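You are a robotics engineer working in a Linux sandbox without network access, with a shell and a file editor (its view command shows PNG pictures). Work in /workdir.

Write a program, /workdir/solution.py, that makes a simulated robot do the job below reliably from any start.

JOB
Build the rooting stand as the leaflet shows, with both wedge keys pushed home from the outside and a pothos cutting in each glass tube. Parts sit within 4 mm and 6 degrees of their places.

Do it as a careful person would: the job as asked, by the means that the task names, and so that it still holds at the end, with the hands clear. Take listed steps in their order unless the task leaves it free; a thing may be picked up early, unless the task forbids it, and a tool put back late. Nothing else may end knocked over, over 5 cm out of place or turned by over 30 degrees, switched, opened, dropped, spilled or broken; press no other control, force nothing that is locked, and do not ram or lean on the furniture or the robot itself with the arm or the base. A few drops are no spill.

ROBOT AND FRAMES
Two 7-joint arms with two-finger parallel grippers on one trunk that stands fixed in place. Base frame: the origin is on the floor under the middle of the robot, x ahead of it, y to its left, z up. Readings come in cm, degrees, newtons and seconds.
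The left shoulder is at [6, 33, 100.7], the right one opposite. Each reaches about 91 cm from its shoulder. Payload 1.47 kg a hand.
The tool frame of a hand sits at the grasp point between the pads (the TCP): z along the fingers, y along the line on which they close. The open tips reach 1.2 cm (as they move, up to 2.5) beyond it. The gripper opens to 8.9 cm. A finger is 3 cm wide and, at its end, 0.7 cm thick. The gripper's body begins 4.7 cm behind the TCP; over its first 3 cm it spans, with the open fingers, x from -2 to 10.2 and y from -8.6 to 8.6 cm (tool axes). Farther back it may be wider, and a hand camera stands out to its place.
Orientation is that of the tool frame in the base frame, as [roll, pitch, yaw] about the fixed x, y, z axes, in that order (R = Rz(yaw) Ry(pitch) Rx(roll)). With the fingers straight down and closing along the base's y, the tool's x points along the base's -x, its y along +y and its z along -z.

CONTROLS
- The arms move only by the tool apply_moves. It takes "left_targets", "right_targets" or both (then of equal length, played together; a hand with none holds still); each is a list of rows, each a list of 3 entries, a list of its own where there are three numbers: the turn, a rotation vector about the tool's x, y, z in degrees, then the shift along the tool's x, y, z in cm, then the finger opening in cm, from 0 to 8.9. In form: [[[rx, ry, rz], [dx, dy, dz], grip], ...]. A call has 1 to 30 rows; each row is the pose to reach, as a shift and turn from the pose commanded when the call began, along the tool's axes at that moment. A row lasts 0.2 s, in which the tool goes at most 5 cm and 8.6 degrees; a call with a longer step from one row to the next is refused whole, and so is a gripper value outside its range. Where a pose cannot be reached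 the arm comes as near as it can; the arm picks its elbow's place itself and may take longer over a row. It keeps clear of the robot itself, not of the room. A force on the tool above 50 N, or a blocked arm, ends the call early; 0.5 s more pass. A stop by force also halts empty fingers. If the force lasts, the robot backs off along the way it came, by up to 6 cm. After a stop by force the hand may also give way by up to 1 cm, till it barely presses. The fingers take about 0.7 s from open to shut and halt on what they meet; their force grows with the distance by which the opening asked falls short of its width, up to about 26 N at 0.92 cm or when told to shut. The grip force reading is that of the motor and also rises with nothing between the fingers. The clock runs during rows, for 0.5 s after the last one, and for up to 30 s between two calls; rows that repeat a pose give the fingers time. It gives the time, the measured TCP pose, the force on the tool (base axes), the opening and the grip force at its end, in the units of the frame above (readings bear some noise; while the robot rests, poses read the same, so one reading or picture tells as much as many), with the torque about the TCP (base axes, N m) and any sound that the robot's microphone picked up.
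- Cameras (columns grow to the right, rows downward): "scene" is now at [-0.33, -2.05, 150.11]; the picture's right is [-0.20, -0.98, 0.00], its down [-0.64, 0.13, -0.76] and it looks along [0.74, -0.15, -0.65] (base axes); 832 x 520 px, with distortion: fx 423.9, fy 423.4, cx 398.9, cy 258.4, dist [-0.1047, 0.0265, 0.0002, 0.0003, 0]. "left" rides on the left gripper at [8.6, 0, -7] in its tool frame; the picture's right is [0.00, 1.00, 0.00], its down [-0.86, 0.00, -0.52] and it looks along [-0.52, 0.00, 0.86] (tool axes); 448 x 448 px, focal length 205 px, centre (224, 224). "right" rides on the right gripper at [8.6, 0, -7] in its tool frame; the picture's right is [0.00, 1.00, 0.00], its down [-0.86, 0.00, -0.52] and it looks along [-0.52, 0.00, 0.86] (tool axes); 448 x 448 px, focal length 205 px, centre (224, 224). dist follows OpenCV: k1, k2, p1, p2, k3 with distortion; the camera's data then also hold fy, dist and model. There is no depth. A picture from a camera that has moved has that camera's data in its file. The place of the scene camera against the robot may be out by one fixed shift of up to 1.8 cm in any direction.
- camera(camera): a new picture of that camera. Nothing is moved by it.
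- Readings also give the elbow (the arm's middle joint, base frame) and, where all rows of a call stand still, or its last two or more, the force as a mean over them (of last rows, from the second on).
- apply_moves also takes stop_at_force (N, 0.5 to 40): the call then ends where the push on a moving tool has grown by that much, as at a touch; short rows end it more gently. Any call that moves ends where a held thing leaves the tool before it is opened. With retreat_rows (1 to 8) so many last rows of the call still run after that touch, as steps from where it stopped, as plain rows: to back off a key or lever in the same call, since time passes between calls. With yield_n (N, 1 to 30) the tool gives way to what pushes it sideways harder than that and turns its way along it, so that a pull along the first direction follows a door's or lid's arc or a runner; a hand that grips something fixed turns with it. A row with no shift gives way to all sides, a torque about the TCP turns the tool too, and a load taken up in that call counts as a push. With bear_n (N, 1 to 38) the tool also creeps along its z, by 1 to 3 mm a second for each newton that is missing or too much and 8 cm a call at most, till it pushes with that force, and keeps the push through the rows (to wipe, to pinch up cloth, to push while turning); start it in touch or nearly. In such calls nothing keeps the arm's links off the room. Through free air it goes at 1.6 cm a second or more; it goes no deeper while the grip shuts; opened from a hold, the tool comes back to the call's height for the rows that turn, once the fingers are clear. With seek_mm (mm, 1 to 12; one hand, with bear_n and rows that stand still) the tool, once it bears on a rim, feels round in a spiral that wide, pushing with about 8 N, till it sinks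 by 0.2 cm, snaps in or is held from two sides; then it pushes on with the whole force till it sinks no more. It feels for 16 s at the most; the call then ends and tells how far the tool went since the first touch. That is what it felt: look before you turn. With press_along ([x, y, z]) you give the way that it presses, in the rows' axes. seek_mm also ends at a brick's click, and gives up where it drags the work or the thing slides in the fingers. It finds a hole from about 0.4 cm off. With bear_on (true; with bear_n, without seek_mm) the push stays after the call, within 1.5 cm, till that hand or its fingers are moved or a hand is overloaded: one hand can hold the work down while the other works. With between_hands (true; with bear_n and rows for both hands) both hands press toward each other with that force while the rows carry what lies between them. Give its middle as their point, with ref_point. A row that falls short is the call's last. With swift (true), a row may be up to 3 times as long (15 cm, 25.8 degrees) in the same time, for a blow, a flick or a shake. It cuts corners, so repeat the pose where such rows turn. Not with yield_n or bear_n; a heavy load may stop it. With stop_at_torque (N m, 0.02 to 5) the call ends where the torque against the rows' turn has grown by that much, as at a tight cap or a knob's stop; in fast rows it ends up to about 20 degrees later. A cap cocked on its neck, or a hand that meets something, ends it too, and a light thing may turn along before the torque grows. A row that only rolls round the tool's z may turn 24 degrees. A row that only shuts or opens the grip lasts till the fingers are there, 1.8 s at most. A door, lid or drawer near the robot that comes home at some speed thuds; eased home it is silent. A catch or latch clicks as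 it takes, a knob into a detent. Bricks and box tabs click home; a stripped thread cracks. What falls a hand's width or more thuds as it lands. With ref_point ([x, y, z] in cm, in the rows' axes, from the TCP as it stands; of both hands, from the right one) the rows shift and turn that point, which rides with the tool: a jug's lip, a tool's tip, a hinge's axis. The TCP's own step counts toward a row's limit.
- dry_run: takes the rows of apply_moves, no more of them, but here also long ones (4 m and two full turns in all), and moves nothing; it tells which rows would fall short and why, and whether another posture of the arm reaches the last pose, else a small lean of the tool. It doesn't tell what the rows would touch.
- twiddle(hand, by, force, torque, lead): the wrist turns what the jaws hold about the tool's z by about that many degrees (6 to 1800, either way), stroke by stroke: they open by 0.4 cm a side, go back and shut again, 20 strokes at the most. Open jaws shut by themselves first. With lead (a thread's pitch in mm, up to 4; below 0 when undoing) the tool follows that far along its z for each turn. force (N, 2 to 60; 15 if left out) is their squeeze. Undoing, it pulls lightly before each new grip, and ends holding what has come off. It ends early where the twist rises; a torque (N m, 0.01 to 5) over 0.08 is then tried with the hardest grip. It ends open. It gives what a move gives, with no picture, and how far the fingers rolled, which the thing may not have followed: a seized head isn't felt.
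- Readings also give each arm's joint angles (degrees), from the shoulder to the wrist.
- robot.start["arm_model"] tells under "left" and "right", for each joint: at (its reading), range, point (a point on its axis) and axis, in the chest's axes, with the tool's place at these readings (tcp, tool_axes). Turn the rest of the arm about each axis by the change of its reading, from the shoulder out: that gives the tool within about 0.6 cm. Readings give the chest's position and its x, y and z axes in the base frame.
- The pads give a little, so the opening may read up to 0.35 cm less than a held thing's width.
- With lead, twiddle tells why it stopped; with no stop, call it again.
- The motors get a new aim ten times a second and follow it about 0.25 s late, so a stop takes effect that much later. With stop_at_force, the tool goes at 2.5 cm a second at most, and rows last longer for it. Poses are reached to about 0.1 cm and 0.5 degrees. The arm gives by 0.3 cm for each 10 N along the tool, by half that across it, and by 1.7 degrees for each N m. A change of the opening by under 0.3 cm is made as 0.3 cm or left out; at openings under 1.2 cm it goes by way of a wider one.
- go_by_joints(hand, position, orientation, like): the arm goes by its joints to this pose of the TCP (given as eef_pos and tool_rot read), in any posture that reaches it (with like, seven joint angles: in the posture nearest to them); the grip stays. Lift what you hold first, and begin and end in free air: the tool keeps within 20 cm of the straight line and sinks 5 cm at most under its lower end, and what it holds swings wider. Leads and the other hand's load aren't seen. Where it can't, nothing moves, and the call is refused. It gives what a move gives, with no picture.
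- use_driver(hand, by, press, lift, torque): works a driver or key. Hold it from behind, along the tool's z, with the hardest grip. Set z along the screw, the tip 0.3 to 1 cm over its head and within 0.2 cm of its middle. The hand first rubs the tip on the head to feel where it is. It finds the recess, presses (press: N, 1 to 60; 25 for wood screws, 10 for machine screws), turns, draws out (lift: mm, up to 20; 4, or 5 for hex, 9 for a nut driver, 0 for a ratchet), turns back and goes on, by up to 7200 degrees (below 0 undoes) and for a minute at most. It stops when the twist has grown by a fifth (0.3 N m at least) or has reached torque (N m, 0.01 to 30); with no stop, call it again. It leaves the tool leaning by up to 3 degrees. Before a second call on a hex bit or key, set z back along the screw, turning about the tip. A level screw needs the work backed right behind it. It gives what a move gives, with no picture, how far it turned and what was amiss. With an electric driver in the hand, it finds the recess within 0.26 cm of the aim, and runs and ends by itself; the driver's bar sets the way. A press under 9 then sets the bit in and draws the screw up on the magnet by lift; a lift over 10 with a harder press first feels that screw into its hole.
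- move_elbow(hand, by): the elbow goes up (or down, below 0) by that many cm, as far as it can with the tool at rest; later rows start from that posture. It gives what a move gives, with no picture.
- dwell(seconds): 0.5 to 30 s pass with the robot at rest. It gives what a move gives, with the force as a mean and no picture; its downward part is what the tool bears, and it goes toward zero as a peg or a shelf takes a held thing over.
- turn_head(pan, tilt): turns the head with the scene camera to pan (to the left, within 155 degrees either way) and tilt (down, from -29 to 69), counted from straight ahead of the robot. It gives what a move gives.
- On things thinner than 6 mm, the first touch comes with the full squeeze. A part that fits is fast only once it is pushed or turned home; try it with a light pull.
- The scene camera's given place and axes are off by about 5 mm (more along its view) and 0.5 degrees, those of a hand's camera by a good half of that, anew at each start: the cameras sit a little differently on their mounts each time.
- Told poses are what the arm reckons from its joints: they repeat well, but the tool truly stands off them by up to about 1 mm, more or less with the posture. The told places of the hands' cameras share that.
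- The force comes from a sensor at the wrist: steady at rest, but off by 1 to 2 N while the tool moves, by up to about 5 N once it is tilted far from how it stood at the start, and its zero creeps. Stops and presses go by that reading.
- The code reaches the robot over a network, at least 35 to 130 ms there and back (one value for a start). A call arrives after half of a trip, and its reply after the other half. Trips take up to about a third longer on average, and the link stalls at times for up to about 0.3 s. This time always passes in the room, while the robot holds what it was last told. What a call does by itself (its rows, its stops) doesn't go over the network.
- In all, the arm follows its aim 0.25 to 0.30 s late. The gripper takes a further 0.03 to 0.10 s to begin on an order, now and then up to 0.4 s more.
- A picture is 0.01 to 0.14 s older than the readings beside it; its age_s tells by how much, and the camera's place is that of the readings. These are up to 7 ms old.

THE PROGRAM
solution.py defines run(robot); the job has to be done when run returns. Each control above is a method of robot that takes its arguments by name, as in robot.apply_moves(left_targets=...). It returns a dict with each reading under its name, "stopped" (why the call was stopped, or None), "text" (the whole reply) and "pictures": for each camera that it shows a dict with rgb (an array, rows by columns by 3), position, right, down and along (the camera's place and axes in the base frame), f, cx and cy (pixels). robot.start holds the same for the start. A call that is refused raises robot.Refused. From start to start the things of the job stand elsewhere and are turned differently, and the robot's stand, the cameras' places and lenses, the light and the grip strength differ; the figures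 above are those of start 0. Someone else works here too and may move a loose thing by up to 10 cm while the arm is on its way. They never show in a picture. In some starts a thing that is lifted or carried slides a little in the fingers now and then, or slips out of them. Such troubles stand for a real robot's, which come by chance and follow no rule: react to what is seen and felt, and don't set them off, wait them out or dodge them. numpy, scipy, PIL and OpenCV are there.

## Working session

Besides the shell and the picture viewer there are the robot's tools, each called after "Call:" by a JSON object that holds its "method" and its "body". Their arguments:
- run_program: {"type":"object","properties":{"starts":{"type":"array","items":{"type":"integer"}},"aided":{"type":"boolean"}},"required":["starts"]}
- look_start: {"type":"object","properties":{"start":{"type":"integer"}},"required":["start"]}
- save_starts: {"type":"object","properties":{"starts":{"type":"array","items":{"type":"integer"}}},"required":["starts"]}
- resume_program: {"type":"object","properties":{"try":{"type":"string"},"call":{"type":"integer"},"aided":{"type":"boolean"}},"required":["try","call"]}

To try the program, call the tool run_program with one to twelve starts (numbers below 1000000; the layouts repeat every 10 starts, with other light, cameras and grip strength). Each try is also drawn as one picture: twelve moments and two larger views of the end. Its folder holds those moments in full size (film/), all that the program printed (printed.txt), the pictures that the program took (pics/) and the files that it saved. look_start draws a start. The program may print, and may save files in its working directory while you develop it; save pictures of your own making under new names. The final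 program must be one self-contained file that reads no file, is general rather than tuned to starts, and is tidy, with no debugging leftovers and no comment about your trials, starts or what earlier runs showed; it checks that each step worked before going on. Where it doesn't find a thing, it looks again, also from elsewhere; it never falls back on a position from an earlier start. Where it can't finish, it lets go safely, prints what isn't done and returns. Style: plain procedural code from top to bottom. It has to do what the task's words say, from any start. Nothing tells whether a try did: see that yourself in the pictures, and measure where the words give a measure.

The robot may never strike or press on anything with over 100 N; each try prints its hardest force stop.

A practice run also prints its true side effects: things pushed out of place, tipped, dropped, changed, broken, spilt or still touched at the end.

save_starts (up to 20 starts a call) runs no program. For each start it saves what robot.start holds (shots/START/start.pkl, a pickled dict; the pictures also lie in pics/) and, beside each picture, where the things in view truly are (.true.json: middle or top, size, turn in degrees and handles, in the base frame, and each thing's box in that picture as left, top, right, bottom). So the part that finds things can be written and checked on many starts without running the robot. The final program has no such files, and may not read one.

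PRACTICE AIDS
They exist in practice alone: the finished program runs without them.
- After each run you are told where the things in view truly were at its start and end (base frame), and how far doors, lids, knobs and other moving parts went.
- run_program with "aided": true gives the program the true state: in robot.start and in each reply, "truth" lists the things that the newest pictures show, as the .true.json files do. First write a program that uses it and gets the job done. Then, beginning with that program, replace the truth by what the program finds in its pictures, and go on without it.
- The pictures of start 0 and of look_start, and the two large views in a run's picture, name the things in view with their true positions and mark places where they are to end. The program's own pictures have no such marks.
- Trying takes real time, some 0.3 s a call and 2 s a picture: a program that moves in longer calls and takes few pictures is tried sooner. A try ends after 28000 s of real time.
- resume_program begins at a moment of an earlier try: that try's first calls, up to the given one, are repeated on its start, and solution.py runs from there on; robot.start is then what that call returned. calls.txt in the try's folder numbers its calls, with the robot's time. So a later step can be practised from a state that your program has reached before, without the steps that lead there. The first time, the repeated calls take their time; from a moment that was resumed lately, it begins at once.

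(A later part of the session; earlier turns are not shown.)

Call:
{"method": "run_program", "body": {"starts": [400,411,422,433,444,455,466,477,488,499], "aided": false}}

```text
start 400: the program ran to its end; ended at 655 s after 390 calls; force stops 0; side effects: none; picture: runs/032_start400/film.png
truly, at the start (base frame, cm): stand base middle [70.0, 6.4, 75.2], turned -91.0 degrees; stepped upright middle [71.5, 32.1, 81.7], turned -85.0 degrees; wedge key middle [60.5, 22.4, 75.2], turned -118.0 degrees; stepped upright middle [72.0, 26.5, 81.7], turned -85.0 degrees; wedge key middle [56.8, 34.0, 75.2], turned 88.0 degrees; wide rail middle [56.8, 4.7, 74.7], turned -92.0 degrees; long rail middle [79.6, 1.4, 74.7], turned -92.0 degrees; glass tube middle [53.9, -14.6, 81.3], turned -95.0 degrees; pothos cutting middle [61.7, -31.2, 82.4], turned -22.0 degrees; glass tube middle [59.3, -15.1, 81.3], turned -95.0 degrees; pothos cutting middle [67.1, -31.3, 82.4], turned 18.0 degrees; glass tube middle [64.7, -15.6, 81.3], turned -95.0 degrees; pothos cutting middle [72.5, -31.5, 82.4], turned -7.0 degrees; glass tube middle [70.1, -16.1, 81.3], turned -95.0 degrees; pothos cutting middle [77.9, -31.7, 82.4], turned 8.0 degrees; tube holder middle [62.0, -15.3, 75.5], turned -95.0 degrees
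truly, at the end (base frame, cm): stand base middle [70.0, 6.4, 75.2], turned -91.0 degrees; stepped upright middle [70.2, 17.6, 82.3], turned -91.0 degrees; wedge key middle [69.8, -5.1, 88.1], turned -91.0 degrees; stepped upright middle [69.8, -4.9, 82.3], turned -91.0 degrees; wedge key middle [70.2, 17.8, 88.1], turned 89.0 degrees; wide rail middle [70.0, 6.4, 80.5], turned -91.0 degrees; long rail middle [70.0, 6.4, 86.2], turned -91.0 degrees; glass tube middle [70.1, 13.6, 81.5], turned -91.0 degrees; pothos cutting middle [70.1, 13.6, 89.3], turned -21.0 degrees; glass tube middle [70.0, 8.7, 81.5], turned -91.0 degrees; pothos cutting middle [70.0, 8.8, 89.3], turned 17.0 degrees; glass tube middle [70.0, 4.0, 81.5], turned -91.0 degrees; pothos cutting middle [69.9, 4.0, 89.3], turned -7.0 degrees; glass tube middle [69.8, -0.9, 81.5], turned -91.0 degrees; pothos cutting middle [69.8, -0.9, 89.3], turned 9.0 degrees; cutting holder middle [69.8, -31.4, 77.7], turned -92.0 degrees
The rooting stand is built.

start 411: the program ran to its end; ended at 627 s after 384 calls; force stops 0; side effects: none; picture: runs/032_start411/film.png
truly, at the start (base frame, cm): stand base middle [69.9, 2.5, 75.2], turned -93.0 degrees; stepped upright middle [72.9, 36.0, 81.7], turned -86.0 degrees; wedge key middle [65.8, 21.3, 75.2], turned -114.0 degrees; stepped upright middle [73.3, 30.4, 81.7], turned -86.0 degrees; wedge key middle [63.0, 28.8, 75.2], turned 106.0 degrees; wide rail middle [55.1, 8.9, 74.7], turned -86.0 degrees; long rail middle [79.2, 6.4, 74.7], turned -90.0 degrees; glass tube middle [62.2, -18.9, 81.3], turned -85.0 degrees; pothos cutting middle [59.4, -27.4, 82.4], turned -24.0 degrees; glass tube middle [67.6, -18.5,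 81.3], turned -85.0 degrees; pothos cutting middle [64.8, -27.8, 82.4], turned 16.0 degrees; glass tube middle [73.0, -18.0, 81.3], turned -85.0 degrees; pothos cutting middle [70.2, -28.1, 82.4], turned -9.0 degrees; glass tube middle [78.4, -17.6, 81.3], turned -85.0 degrees; pothos cutting middle [75.6, -28.5, 82.4], turned 6.0 degrees; cutting holder middle [67.5, -28.0, 77.7], turned -94.0 degrees
truly, at the end (base frame, cm): stand base middle [69.9, 2.5, 75.2], turned -93.0 degrees; stepped upright middle [70.3, 13.7, 82.3], turned -93.0 degrees; wedge key middle [69.4, -9.0, 88.1], turned -93.0 degrees; stepped upright middle [69.4, -8.7, 82.3], turned -93.0 degrees; wedge key middle [70.4, 13.9, 88.1], turned 87.0 degrees; wide rail middle [69.9, 2.5, 80.5], turned -92.0 degrees; long rail middle [69.9, 2.5, 86.2], turned -92.0 degrees; glass tube middle [70.2, 9.7, 81.5], turned -85.0 degrees; pothos cutting middle [70.2, 9.7, 89.3], turned -23.0 degrees; glass tube middle [70.0, 4.8, 81.5], turned -92.0 degrees; pothos cutting middle [70.0, 4.9, 89.3], turned 17.0 degrees; glass tube middle [69.8, 0.0, 81.5], turned -92.0 degrees; pothos cutting middle [69.8, 0.1, 89.3], turned -8.0 degrees; glass tube middle [69.5, -4.7, 81.5], turned -93.0 degrees; pothos cutting middle [69.6, -4.8, 89.3], turned 7.0 degrees; cutting holder middle [67.5, -28.0, 77.7], turned -94.0 degrees
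The rooting stand is built.

start 422: the program ran to its end; ended at 650 s after 386 calls; force stops 0; side effects: none; picture: runs/032_start422/film.png
truly, at the start (base frame, cm): stand base middle [70.3, 4.9, 75.2], turned -99.0 degrees; stepped upright middle [71.3, 33.9, 81.7], turned -91.0 degrees; wedge key middle [56.8, 27.0, 75.2], turned -78.0 degrees; stepped upright middle [71.2, 28.3, 81.7], turned -91.0 degrees; wedge key middle [64.6, 35.8, 75.2], turned 91.0 degrees; wide rail middle [55.0, 8.4, 74.7], turned -90.0 degrees; long rail middle [81.0, 4.0, 74.7], turned -90.0 degrees; glass tube middle [55.8, -18.5, 81.3], turned -77.0 degrees; pothos cutting middle [58.7, -26.3, 82.4], turned -27.0 degrees; glass tube middle [61.1, -17.3, 81.3], turned -77.0 degrees; pothos cutting middle [64.0, -27.0, 82.4], turned 13.0 degrees; glass tube middle [66.3, -16.0, 81.3], turned -77.0 degrees; pothos cutting middle [69.4, -27.7, 82.4], turned -12.0 degrees; glass tube middle [71.6, -14.7, 81.3], turned -77.0 degrees; pothos cutting middle [74.7, -28.4, 82.4], turned 3.0 degrees; brown box right front ear middle [54.9, -61.3, 74.1], turned to -0.0 degrees (shut 90.0, open 0.0)
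truly, at the end (base frame, cm): stand base middle [70.3, 4.9, 75.2], turned -99.0 degrees; stepped upright middle [71.9, 16.0, 82.3], turned -98.0 degrees; wedge key middle [68.6, -6.4, 88.1], turned -98.0 degrees; stepped upright middle [68.6, -6.2, 82.3], turned -98.0 degrees; wedge key middle [72.0, 16.3, 88.1], turned 82.0 degrees; wide rail middle [70.3, 4.9, 80.5], turned -98.0 degrees; long rail middle [70.3, 4.9, 86.2], turned -98.0 degrees; glass tube middle [71.4, 12.1, 81.5], turned -97.0 degrees; pothos cutting middle [71.4, 12.2, 89.3], turned -29.0 degrees; glass tube middle [70.7, 7.4, 81.5], turned -98.0 degrees; pothos cutting middle [70.7, 7.4, 89.3], turned 11.0 degrees; glass tube middle [69.9, 2.5, 81.5], turned -99.0 degrees; pothos cutting middle [69.9, 2.5, 89.3], turned -14.0 degrees; glass tube middle [69.2, -2.2, 81.6], turned -99.0 degrees; pothos cutting middle [69.2, -2.2, 89.3], turned 1.0 degrees; cutting holder middle [66.7, -27.3, 77.7], turned -97.0 degrees
truly, parts that move: brown box right front ear turns from 90 (shut) to 0 (open) degrees: -0 at the start, -0 to -0 on the way, -0 at the end
The rooting stand is built.

start 433: the program ran to its end; ended at 692 s after 440 calls; force stops 0; side effects: none; picture: runs/032_start433/film.png
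truly, at the start (base frame, cm): stand base middle [69.8, 4.5, 75.2], turned -93.0 degrees; stepped upright middle [70.3, 34.7, 81.7], turned -70.0 degrees; wedge key middle [59.3, 23.7, 75.2], turned -83.0 degrees; stepped upright middle [72.2, 29.4, 81.7], turned -70.0 degrees; wedge key middle [62.2, 36.2, 75.2], turned 118.0 degrees; wide rail middle [55.2, 6.1, 74.7], turned -100.0 degrees; long rail middle [81.3, 5.7, 74.7], turned -88.0 degrees; glass tube middle [52.6, -16.8, 81.3], turned -89.0 degrees; pothos cutting middle [60.2, -30.1, 82.4], turned -24.0 degrees; glass tube middle [58.0, -16.7, 81.3], turned -89.0 degrees; pothos cutting middle [65.6, -30.4, 82.4], turned 16.0 degrees; glass tube middle [63.4, -16.6, 81.3], turned -89.0 degrees; pothos cutting middle [71.0, -30.8, 82.4], turned -9.0 degrees; glass tube middle [68.8, -16.5, 81.3], turned -89.0 degrees; pothos cutting middle [76.4, -31.2, 82.4], turned 6.0 degrees; tube holder middle [60.7, -16.6, 75.5], turned -89.0 degrees
truly, at the end (base frame, cm): stand base middle [69.8, 4.5, 75.2], turned -93.0 degrees; stepped upright middle [70.5, 15.7, 82.3], turned -93.0 degrees; wedge key middle [69.2, -6.9, 88.1], turned -94.0 degrees; stepped upright middle [69.2, -6.7, 82.3], turned -94.0 degrees; wedge key middle [70.5, 15.9, 88.1], turned 87.0 degrees; wide rail middle [69.9, 4.5, 80.5], turned -93.0 degrees; long rail middle [69.9, 4.5, 86.2], turned -93.0 degrees; glass tube middle [70.3, 11.8, 81.5], turned -93.0 degrees; pothos cutting middle [70.3, 11.8, 89.3], turned -23.0 degrees; glass tube middle [70.0, 7.0, 81.5], turned -93.0 degrees; pothos cutting middle [70.0, 7.0, 89.3], turned 16.0 degrees; glass tube middle [69.7, 2.2, 81.5], turned -93.0 degrees; pothos cutting middle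 [69.7, 2.1, 89.3], turned -9.0 degrees; glass tube middle [69.5, -2.7, 81.5], turned -88.0 degrees; pothos cutting middle [69.4, -2.7, 89.3], turned 8.0 degrees; cutting holder middle [68.3, -30.6, 77.7], turned -94.0 degrees
Try 1: the upright 2 slid in the fingers and was put back
Try 1: the key 2 slipped out of the fingers
The rooting stand is built.

start 444: the program ran to its end; ended at 661 s after 400 calls; force stops 0; side effects: none; picture: runs/032_start444/film.png
truly, at the start (base frame, cm): stand base middle [70.2, 3.8, 75.2], turned -99.0 degrees; stepped upright middle [72.1, 34.4, 81.7], turned -95.0 degrees; wedge key middle [57.1, 27.6, 75.2], turned -118.0 degrees; stepped upright middle [71.5, 28.8, 81.7], turned -95.0 degrees; wedge key middle [53.0, 25.8, 75.2], turned 95.0 degrees; wide rail middle [58.1, 6.6, 74.7], turned -86.0 degrees; long rail middle [81.9, -2.3, 74.7], turned -90.0 degrees; glass tube middle [56.8, -19.3, 81.3], turned -84.0 degrees; pothos cutting middle [53.4, -29.5, 82.4], turned -19.0 degrees; glass tube middle [62.2, -18.7, 81.3], turned -84.0 degrees; pothos cutting middle [58.8, -29.5, 82.4], turned 21.0 degrees; glass tube middle [67.6, -18.2, 81.3], turned -84.0 degrees; pothos cutting middle [64.2, -29.4, 82.4], turned -4.0 degrees; glass tube middle [72.9, -17.6, 81.3], turned -84.0 degrees; pothos cutting middle [69.6, -29.3, 82.4], turned 11.0 degrees; cutting holder middle [61.5, -29.4, 77.7], turned -89.0 degrees
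truly, at the end (base frame, cm): stand base middle [70.2, 3.8, 75.2], turned -99.0 degrees; stepped upright middle [72.0, 14.8, 82.3], turned -99.0 degrees; wedge key middle [68.4, -7.5, 88.1], turned -99.0 degrees; stepped upright middle [68.5, -7.3, 82.3], turned -99.0 degrees; wedge key middle [72.0, 15.0, 88.1], turned 81.0 degrees; wide rail middle [70.3, 3.8, 80.5], turned -99.0 degrees; long rail middle [70.3, 3.8, 86.2], turned -99.0 degrees; glass tube middle [71.4, 10.9, 81.5], turned -98.0 degrees; pothos cutting middle [71.3, 11.0, 89.3], turned -29.0 degrees; glass tube middle [70.6, 6.2, 81.5], turned -99.0 degrees; pothos cutting middle [70.6, 6.3, 89.3], turned 10.0 degrees; glass tube middle [69.9, 1.5, 81.5], turned -99.0 degrees; pothos cutting middle [69.8, 1.5, 89.3], turned -14.0 degrees; glass tube middle [69.2, -3.3, 81.5], turned -100.0 degrees; pothos cutting middle [69.1, -3.3, 89.3], turned 1.0 degrees; cutting holder middle [61.5, -29.4, 77.7], turned -89.0 degrees
The rooting stand is built.

start 455: the program ran to its end; ended at 665 s after 388 calls; force stops 0; side effects: none; picture: runs/032_start455/film.png
truly, at the start (base frame, cm): stand base middle [70.2, 5.9, 75.2], turned -89.0 degrees; stepped upright middle [69.1, 32.1, 81.7], turned -81.0 degrees; wedge key middle [56.2, 26.8, 75.2], turned -108.0 degrees; stepped upright middle [69.9, 26.6, 81.7], turned -81.0 degrees; wedge key middle [60.4, 23.6, 75.2], turned 87.0 degrees; wide rail middle [56.8, 5.7, 74.7], turned -93.0 degrees; long rail middle [81.2, 8.2, 74.7], turned -95.0 degrees; glass tube middle [56.1, -14.2, 81.3], turned -104.0 degrees; pothos cutting middle [64.1, -29.3, 82.4], turned -34.0 degrees; glass tube middle [61.3, -15.6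, 81.3], turned -104.0 degrees; pothos cutting middle [69.3, -30.6, 82.4], turned 6.0 degrees; glass tube middle [66.5, -16.9, 81.3], turned -104.0 degrees; pothos cutting middle [74.6, -31.9, 82.4], turned -19.0 degrees; glass tube middle [71.8, -18.3, 81.3], turned -104.0 degrees; pothos cutting middle [79.8, -33.2, 82.4], turned -4.0 degrees; brown box right front ear middle [54.9, -61.3, 74.1], turned to -0.0 degrees (shut 90.0, open 0.0)
truly, at the end (base frame, cm): stand base middle [70.2, 5.9, 75.2], turned -89.0 degrees; stepped upright middle [70.1, 17.1, 82.3], turned -90.0 degrees; wedge key middle [70.3, -5.5, 88.1], turned -89.0 degrees; stepped upright middle [70.3, -5.3, 82.3], turned -90.0 degrees; wedge key middle [70.1, 17.3, 88.1], turned 90.0 degrees; wide rail middle [70.2, 5.9, 80.5], turned -90.0 degrees; long rail middle [70.2, 5.9, 86.2], turned -90.0 degrees; glass tube middle [70.1, 13.0, 81.5], turned -90.0 degrees; pothos cutting middle [70.1, 13.1, 89.3], turned -22.0 degrees; glass tube middle [70.1, 8.4, 81.5], turned -90.0 degrees; pothos cutting middle [70.2, 8.4, 89.3], turned 20.0 degrees; glass tube middle [70.3, 3.5, 81.5], turned -90.0 degrees; pothos cutting middle [70.2, 3.6, 89.3], turned -5.0 degrees; glass tube middle [70.2, -1.3, 81.5], turned -90.0 degrees; pothos cutting middle [70.2, -1.2, 89.3], turned 11.0 degrees; cutting holder middle [72.0, -31.2, 77.7], turned -104.0 degrees
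truly, parts that move: brown box right front ear turns from 90 (shut) to 0 (open) degrees: -0 at the start, -0 to -0 on the way, -0 at the end
The rooting stand is built.

start 466: the program ran to its end; ended at 708 s after 425 calls; force stops 0; side effects: none; picture: runs/032_start466/film.png
truly, at the start (base frame, cm): stand base middle [71.2, 7.3, 75.2], turned -87.0 degrees; stepped upright middle [71.6, 32.0, 81.7], turned -86.0 degrees; wedge key middle [54.5, 24.6, 75.2], turned -95.0 degrees; stepped upright middle [71.9, 26.4, 81.7], turned -86.0 degrees; wedge key middle [63.0, 36.0, 75.2], turned 55.0 degrees; wide rail middle [57.6, 3.1, 74.7], turned -96.0 degrees; long rail middle [81.8, 4.3, 74.7], turned -91.0 degrees; glass tube middle [57.0, -16.0, 81.3], turned -93.0 degrees; pothos cutting middle [61.3, -31.4, 82.4], turned 2.0 degrees; glass tube middle [62.3, -16.3, 81.3], turned -93.0 degrees; pothos cutting middle [66.3, -29.4, 82.4], turned 42.0 degrees; glass tube middle [67.7, -16.6, 81.3], turned -93.0 degrees; pothos cutting middle [71.3, -27.3, 82.4], turned 17.0 degrees; glass tube middle [73.1, -16.9, 81.3], turned -93.0 degrees; pothos cutting middle [76.3, -25.3, 82.4], turned 32.0 degrees; brown box right front ear middle [54.9, -61.3, 74.1], turned to -0.0 degrees (shut 90.0, open 0.0)
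truly, at the end (base frame, cm): stand base middle [71.2, 7.3, 75.2], turned -87.0 degrees; stepped upright middle [70.7, 18.5, 82.3], turned -87.0 degrees; wedge key middle [71.8, -4.1, 88.1], turned -87.0 degrees; stepped upright middle [71.8, -3.9, 82.3], turned -87.0 degrees; wedge key middle [70.7, 18.7, 88.1], turned 93.0 degrees; wide rail middle [71.2, 7.3, 80.5], turned -87.0 degrees; long rail middle [71.2, 7.3, 86.2], turned -87.0 degrees; glass tube middle [70.9, 14.4, 81.5], turned -87.0 degrees; pothos cutting middle [70.9, 14.5, 89.3], turned -13.0 degrees; glass tube middle [71.1, 9.7, 81.5], turned -87.0 degrees; pothos cutting middle [71.1, 9.6, 89.3], turned 18.0 degrees; glass tube middle [71.4, 4.8, 81.5], turned -87.0 degrees; pothos cutting middle [71.3, 4.9, 89.3], turned -3.0 degrees; glass tube middle [71.6, 0.2, 81.6], turned -88.0 degrees; pothos cutting middle [71.6, 0.1, 89.3], turned 13.0 degrees; cutting holder middle [68.8, -28.3, 77.7], turned -68.0 degrees
truly, parts that move: brown box right front ear turns from 90 (shut) to 0 (open) degrees: -0 at the start, -0 to -0 on the way, -0 at the end
Try 1: the tube 1 slipped out of the fingers
The rooting stand is built.

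start 477: the program ran to its end; ended at 649 s after 409 calls; force stops 0; side effects: none; picture: runs/032_start477/film.png
truly, at the start (base frame, cm): stand base middle [70.6, 7.7, 75.2], turned -92.0 degrees; stepped upright middle [71.5, 33.3, 81.7], turned -84.0 degrees; wedge key middle [62.4, 20.9, 75.2], turned -92.0 degrees; stepped upright middle [72.1, 27.7, 81.7], turned -84.0 degrees; wedge key middle [59.0, 31.7, 75.2], turned 68.0 degrees; wide rail middle [58.8, 3.6, 74.7], turned -87.0 degrees; long rail middle [81.0, 4.0, 74.7], turned -90.0 degrees; glass tube middle [58.7, -17.5, 81.3], turned -93.0 degrees; pothos cutting middle [58.8, -29.4, 82.4], turned -18.0 degrees; glass tube middle [64.1, -17.8, 81.3], turned -93.0 degrees; pothos cutting middle [64.2, -29.1, 82.4], turned 22.0 degrees; glass tube middle [69.5, -18.1, 81.3], turned -93.0 degrees; pothos cutting middle [69.6, -28.9, 82.4], turned -3.0 degrees; glass tube middle [74.9, -18.4, 81.3], turned -93.0 degrees; pothos cutting middle [75.0, -28.7, 82.4], turned 12.0 degrees; slotted block middle [71.8, 30.5, 74.9], turned -84.0 degrees
truly, at the end (base frame, cm): stand base middle [70.6, 7.7, 75.2], turned -92.0 degrees; stepped upright middle [71.1, 18.9, 82.3], turned -92.0 degrees; wedge key middle [70.2, -3.7, 88.1], turned -92.0 degrees; stepped upright middle [70.2, -3.5, 82.3], turned -92.0 degrees; wedge key middle [71.1, 19.1, 88.1], turned 88.0 degrees; wide rail middle [70.7, 7.7, 80.5], turned -92.0 degrees; long rail middle [70.7, 7.7, 86.2], turned -92.0 degrees; glass tube middle [70.9, 15.0, 81.6], turned -92.0 degrees; pothos cutting middle [70.9, 15.0, 89.3], turned -23.0 degrees; glass tube middle [70.8, 10.1, 81.5], turned -92.0 degrees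; pothos cutting middle [70.8, 10.2, 89.3], turned 17.0 degrees; glass tube middle [70.5, 5.3, 81.5], turned -92.0 degrees; pothos cutting middle [70.5, 5.3, 89.3], turned -7.0 degrees; glass tube middle [70.3, 0.5, 81.5], turned -92.0 degrees; pothos cutting middle [70.3, 0.5, 89.3], turned 8.0 degrees; cutting holder middle [66.9, -29.0, 77.7], turned -88.0 degrees
Try 1: the upright 1 slid in the fingers and was put back
Try 1: the upright 2 slid in the fingers and was put back
The rooting stand is built.

start 488: the program ran to its end; ended at 659 s after 386 calls; force stops 0; side effects: none; picture: runs/032_start488/film.png
truly, at the start (base frame, cm): stand base middle [69.2, 2.0, 75.2], turned -88.0 degrees; stepped upright middle [73.3, 35.0, 81.7], turned -88.0 degrees; wedge key middle [68.5, 22.1, 75.2], turned -73.0 degrees; stepped upright middle [73.5, 29.4, 81.7], turned -88.0 degrees; wedge key middle [61.1, 19.7, 75.2], turned 87.0 degrees; wide rail middle [58.2, 1.6, 74.7], turned -85.0 degrees; long rail middle [80.7, 3.3, 74.7], turned -89.0 degrees; glass tube middle [55.8, -18.9, 81.3], turned -91.0 degrees; pothos cutting middle [64.7, -28.1, 82.4], turned -23.0 degrees; glass tube middle [61.2, -19.0, 81.3], turned -91.0 degrees; pothos cutting middle [70.1, -28.4, 82.4], turned 17.0 degrees; glass tube middle [66.6, -19.0, 81.3], turned -91.0 degrees; pothos cutting middle [75.5, -28.6, 82.4], turned -8.0 degrees; glass tube middle [72.0, -19.1, 81.3], turned -91.0 degrees; pothos cutting middle [80.8, -28.9, 82.4], turned 7.0 degrees; brown box right front ear middle [54.9, -61.3, 74.1], turned to -0.0 degrees (shut 90.0, open 0.0)
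truly, at the end (base frame, cm): stand base middle [69.2, 2.0, 75.2], turned -88.0 degrees; stepped upright middle [68.7, 13.1, 82.3], turned -87.0 degrees; wedge key middle [69.6, -9.5, 88.1], turned -88.0 degrees; stepped upright middle [69.6, -9.3, 82.3], turned -88.0 degrees; wedge key middle [68.8, 13.3, 88.1], turned 93.0 degrees; wide rail middle [69.2, 1.9, 80.5], turned -88.0 degrees; long rail middle [69.2, 1.9, 86.2], turned -88.0 degrees; glass tube middle [68.9, 9.2, 81.5], turned -85.0 degrees; pothos cutting middle [68.9, 9.2, 89.3], turned -18.0 degrees; glass tube middle [69.1, 4.3, 81.5], turned -88.0 degrees; pothos cutting middle [69.1, 4.4, 89.3], turned 22.0 degrees; glass tube middle [69.3, -0.5, 81.5], turned -87.0 degrees; pothos cutting middle [69.3, -0.4, 89.3], turned -3.0 degrees; glass tube middle [69.4, -5.3, 81.5], turned -88.0 degrees; pothos cutting middle [69.5, -5.3, 89.3], turned 13.0 degrees; tube holder middle [63.9, -19.0, 75.5], turned -91.0 degrees
truly, parts that move: brown box right front ear turns from 90 (shut) to 0 (open) degrees: -0 at the start, -0 to -0 on the way, -0 at the end
The rooting stand is built.

start 499: the program ran to its end; ended at 870 s after 529 calls; force stops 0; side effects: none; picture: runs/032_start499/film.png
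truly, at the start (base frame, cm): stand base middle [71.8, 8.3, 75.2], turned -89.0 degrees; stepped upright middle [78.7, 33.4, 81.7], turned -120.0 degrees; wedge key middle [56.2, 26.1, 75.2], turned -123.0 degrees; stepped upright middle [75.8, 28.6, 81.7], turned -120.0 degrees; wedge key middle [51.9, 19.0, 75.2], turned 78.0 degrees; wide rail middle [60.0, 4.2, 74.7], turned -83.0 degrees; long rail middle [81.7, -1.8, 74.7], turned -90.0 degrees; glass tube middle [57.4, -14.1, 81.3], turned -89.0 degrees; pothos cutting middle [58.5, -28.6, 82.4], turned -11.0 degrees; glass tube middle [62.8, -14.0, 81.3], turned -89.0 degrees; pothos cutting middle [63.8, -27.7, 82.4], turned 29.0 degrees; glass tube middle [68.2, -13.9, 81.3], turned -89.0 degrees; pothos cutting middle [69.1, -26.9, 82.4], turned 4.0 degrees; glass tube middle [73.6, -13.8, 81.3], turned -89.0 degrees; pothos cutting middle [74.5, -26.0, 82.4], turned 19.0 degrees; cutting holder middle [66.5, -27.3, 77.7], turned -81.0 degrees
truly, at the end (base frame, cm): stand base middle [71.8, 8.3, 75.2], turned -89.0 degrees; stepped upright middle [71.7, 19.5, 82.3], turned -89.0 degrees; wedge key middle [72.0, -3.2, 88.1], turned -90.0 degrees; stepped upright middle [72.0, -3.0, 82.4], turned -90.0 degrees; wedge key middle [71.7, 19.7, 88.1], turned 91.0 degrees; wide rail middle [71.9, 8.2, 80.6], turned -89.0 degrees; long rail middle [71.9, 8.3, 86.3], turned -89.0 degrees; glass tube middle [71.8, 15.4, 81.5], turned -89.0 degrees; pothos cutting middle [71.8, 15.5, 89.3], turned -19.0 degrees; glass tube middle [71.9, 10.6, 81.5], turned -89.0 degrees; pothos cutting middle [71.9, 10.6, 89.3], turned 21.0 degrees; glass tube middle [71.9, 5.8, 81.5], turned -89.0 degrees; pothos cutting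 middle [71.9, 5.9, 89.3], turned -10.0 degrees; glass tube middle [72.0, 1.0, 81.5], turned -89.0 degrees; pothos cutting middle [72.0, 1.1, 89.3], turned 11.0 degrees; cutting holder middle [66.5, -27.3, 77.7], turned -81.0 degrees
Try 1: the upright 1 does not come to rest in its seat
Try 1: the key 1 slipped out of the fingers
The rooting stand is built.
```

View /workdir/runs/032_start499/film.png

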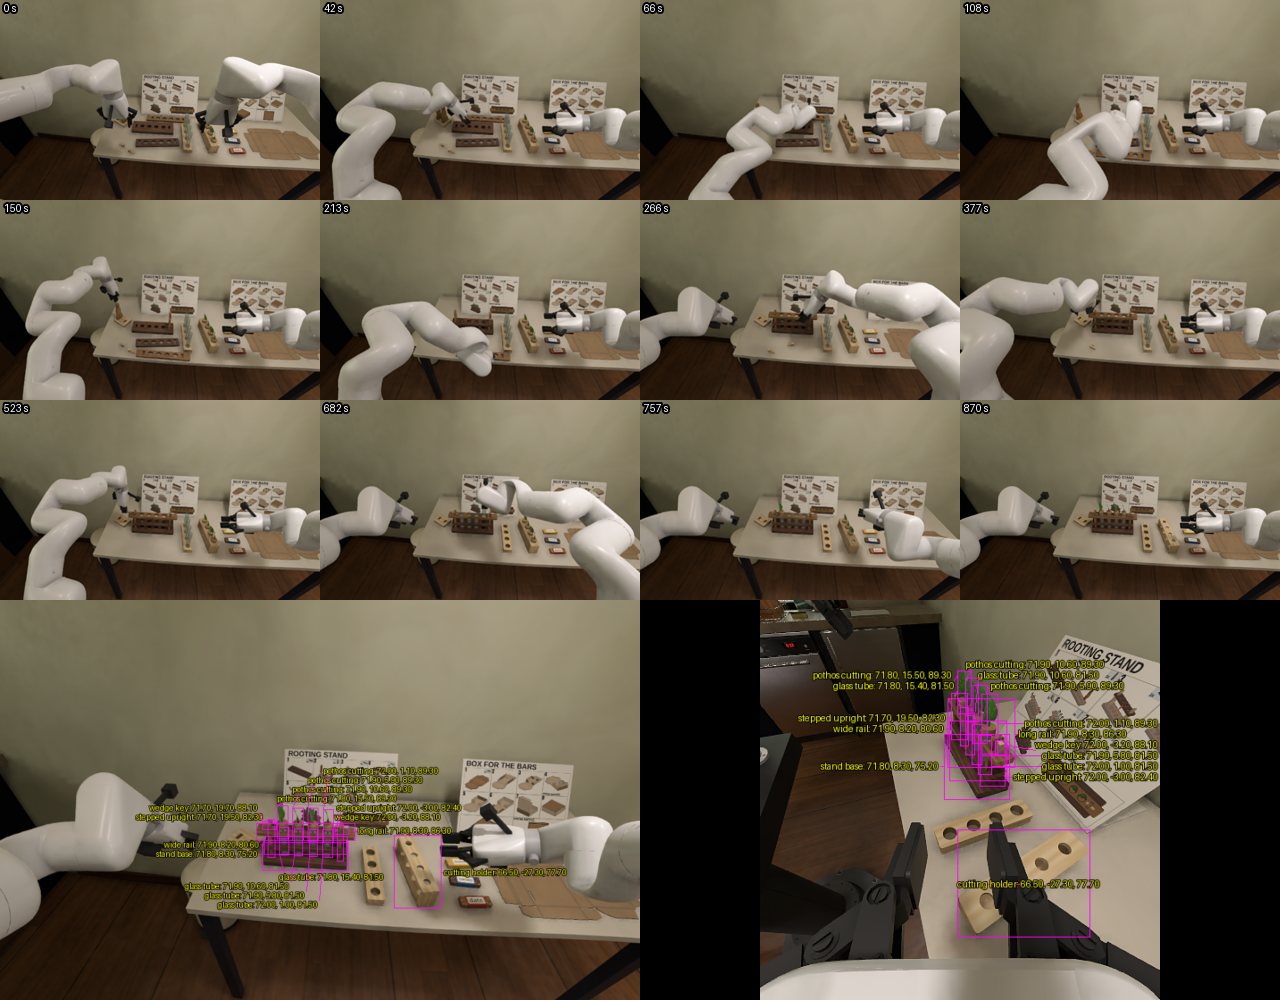

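```bash
cd /workdir && cp solution.py dev/final_032.py && rm -rf src_v6 && cp -r src src_v6 && ls runs/032_start499 && cat runs/032_start499/printed.txt && sed -n 1,5p runs/032_start499/calls.txt && grep -n -i "stop\|thud\|sound" runs/032_start499/calls.txt | head -40
```

```text
calls.txt
film
film.png
pics
printed.txt
solution.py
Try 1: the upright 1 does not come to rest in its seat
Try 1: the key 1 slipped out of the fingers
The rooting stand is built.
1 0.8 s apply_moves
2 1.7 s apply_moves
3 5.4 s go_by_joints
4 9.3 s go_by_joints
5 9.4 s camera
```

```bash
cd /workdir && ls runs/032_start499/film | tail -5; ls runs/032_start499/pics | wc -l; ls runs/032_start499/pics | tail -6; python3 - <<'E'
from PIL import Image
import glob,os
ims=[]
for d in sorted(glob.glob('runs/032_start*')):
    p=sorted(glob.glob(d+'/pics/*.png'))
    im=Image.open(p[-1]).convert('RGB'); ims.append(im)
    print(d,os.path.basename(p[-1]),im.size)
W=Image.new('RGB',(448*4,448*3))
for k,im in enumerate(ims): W.paste(im,((k%4)*448,(k//4)*448))
W.save('view/end10.png')
E
```

```text
07_377s.png
08_523s.png
09_682s.png
10_757s.png
11_870s.png
268
568_right.json
568_right.png
570_right.json
570_right.png
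579_right.json
579_right.png
runs/032_start400 435_right.png (448, 448)
runs/032_start411 428_right.png (448, 448)
runs/032_start422 431_right.png (448, 448)
runs/032_start433 486_right.png (448, 448)
runs/032_start444 446_right.png (448, 448)
runs/032_start455 433_right.png (448, 448)
runs/032_start466 471_right.png (448, 448)
runs/032_start477 454_right.png (448, 448)
runs/032_start488 431_right.png (448, 448)
runs/032_start499 579_right.png (448, 448)
```

View /workdir/view/end10.png

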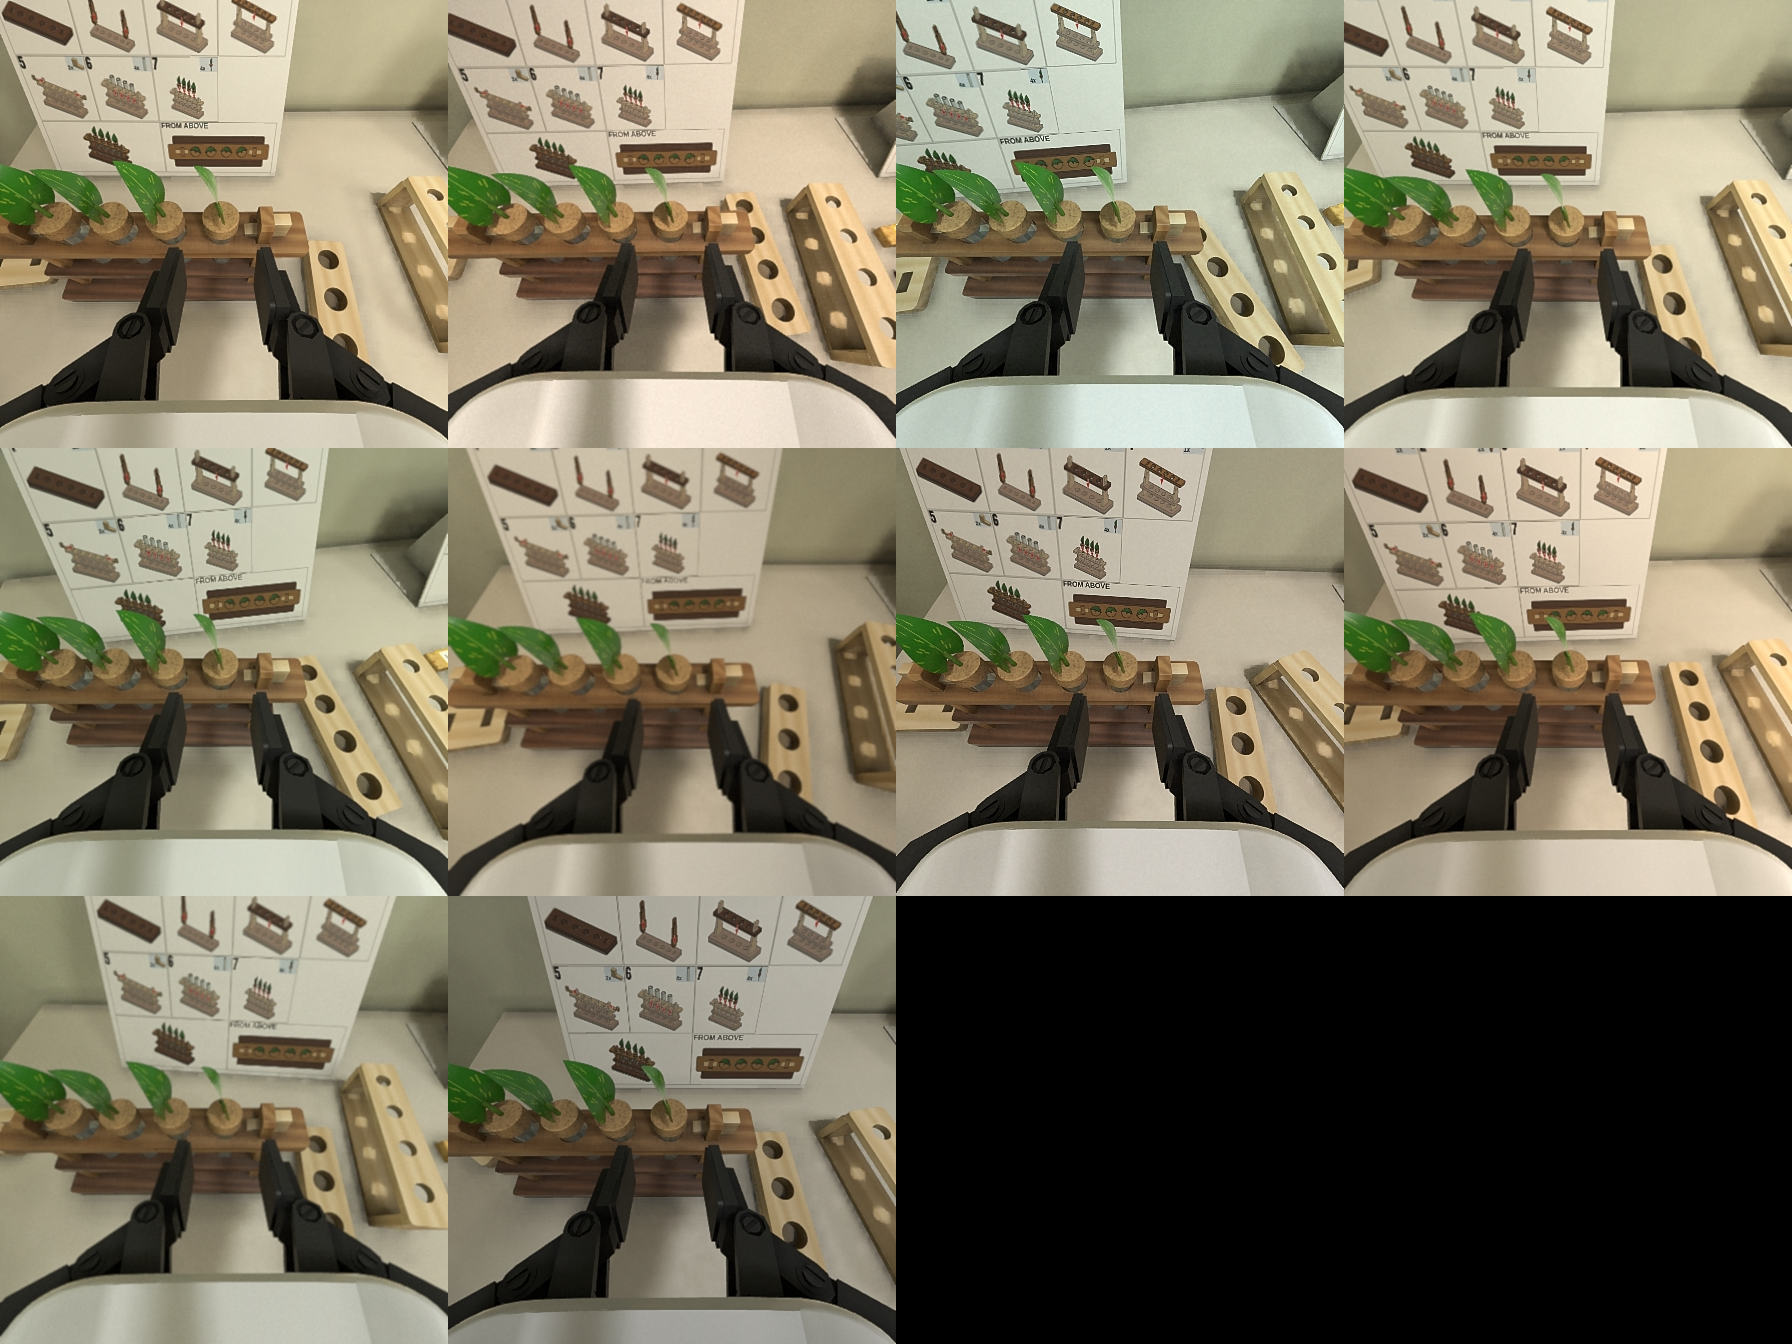

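```bash
cd /workdir && awk '$2>105 && $2<152' runs/032_start499/calls.txt | tr '\n' ';'; echo; ls runs/032_start499/pics/*.png | sed 's/.*\///' | sed -n 8,45p | tr '\n' ' '; cat dev/see.py; cat dev/replay.py
```

```text
62 105.7 s apply_moves;63 107.9 s apply_moves;64 108.9 s apply_moves;65 110.8 s apply_moves;66 111.8 s apply_moves;67 113.7 s apply_moves;68 114.8 s apply_moves;69 116.6 s apply_moves;70 117.7 s apply_moves;71 119.7 s apply_moves;72 120.8 s apply_moves;73 122.2 s apply_moves;74 123.1 s apply_moves;75 124.3 s apply_moves;76 125.1 s apply_moves;77 126.4 s apply_moves;78 127.2 s apply_moves;79 129.5 s apply_moves;80 130.5 s apply_moves;81 132.5 s apply_moves;82 133.9 s apply_moves;83 134.0 s camera;84 134.2 s camera;85 135.1 s apply_moves;86 137.4 s apply_moves;87 138.4 s apply_moves;88 141.1 s apply_moves;89 142.5 s apply_moves;90 144.5 s apply_moves;91 144.6 s camera;92 145.8 s apply_moves;93 148.4 s go_by_joints;94 149.7 s apply_moves;95 149.8 s camera;
020_left.png 023_left.png 029_left.png 034_left.png 035_right.png 042_left.png 044_left.png 048_left.png 051_left.png 057_left.png 063_left.png 066_left.png 069_left.png 070_right.png 073_left.png 074_right.png 103_left.png 104_right.png 112_left.png 117_left.png 119_left.png 122_left.png 123_right.png 126_left.png 127_right.png 135_left.png 140_left.png 143_left.png 146_left.png 148_left.png 160_left.png 164_left.png 167_left.png 170_left.png 172_left.png 181_left.png 187_left.png 189_left.png # usage: see.py run scale cols pic[:x0,y0,x1,y1][r] ...   (r = raw, no overlay); state is that of the next picture where there is one
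exec(open('/workdir/dev/dev0.py').read())
L=load(sys.argv[1]); sc=float(sys.argv[2]); ims=[]
for a in sys.argv[4:]:
    raw=a.endswith('r'); a=a.rstrip('r'); k,*c=a.split(':'); v=restore(L[int(k)])
    if raw: THINGS.clear()
    im=draw(v,scale=sc)
    x0,y0,x1,y1=[int(int(q)*sc) for q in (c[0].split(',') if c else (0,0,448,390))]
    im=im[y0:y1,x0:x1].copy(); cv2.putText(im,k,(4,16),0,.5,(0,255,255),1); ims.append(im)
H=max(i.shape[0] for i in ims);W=max(i.shape[1] for i in ims)
tile([np.pad(i,((0,H-i.shape[0]),(0,W-i.shape[1]),(0,0))) for i in ims],int(sys.argv[3]))
# views from the pics/ folder of a try without a log
exec(open('/workdir/dev/dev0.py').read()); exec(open('/workdir/src/g_job.py').read())
import json
def file_view(run,k,cam0,width=8.9):
    hand=k.split('_')[1]; j=json.load(open(f'/workdir/runs/{run}/pics/{k}.json'))
    u,_,v=np.linalg.svd(np.c_[j['right'],j['down'],j['along']])
    tool={h:frame((40,60*(1 if h=='left' else -1),130)) for h in HANDS}; tool[hand]=frame(j['position'],u@v)@inverse(cam0[hand])
    return dict(hand=hand,image=cv2.imread(f'/workdir/runs/{run}/pics/{k}.png')[:,:,::-1].astype(np.float32),f=j['f'],wobble=np.zeros(6),
                centre=np.array([j['cx'],j['cy']])-.5,tool=tool,width={h:width for h in HANDS},name=k)
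```

```bash
cd /workdir && python3 - <<'E'
from PIL import Image, ImageDraw
d='runs/032_start499/pics/'
names=['063_left','066_left','069_left','070_right','073_left','074_right','103_left','104_right','112_left']
W=Image.new('RGB',(600*3,520*3))
for k,n in enumerate(names):
    im=Image.open(d+n+'.png').convert('RGB').crop((74,40,374,300)).resize((600,520),Image.LANCZOS)
    ImageDraw.Draw(im).text((5,5),n,fill=(255,255,0))
    W.paste(im,((k%3)*600,(k//3)*520))
W.save('view/m.png')
E
sed -n 48,62p runs/032_start499/calls.txt | tr '\n' ';'
```

```text
48 88.1 s apply_moves;49 89.4 s apply_moves;50 89.5 s camera;51 93.7 s apply_moves;52 93.9 s camera;53 95.0 s apply_moves;54 96.2 s apply_moves;55 96.3 s camera;56 96.5 s camera;57 101.1 s apply_moves;58 101.2 s camera;59 101.4 s camera;60 102.7 s apply_moves;61 104.6 s apply_moves;62 105.7 s apply_moves;
```

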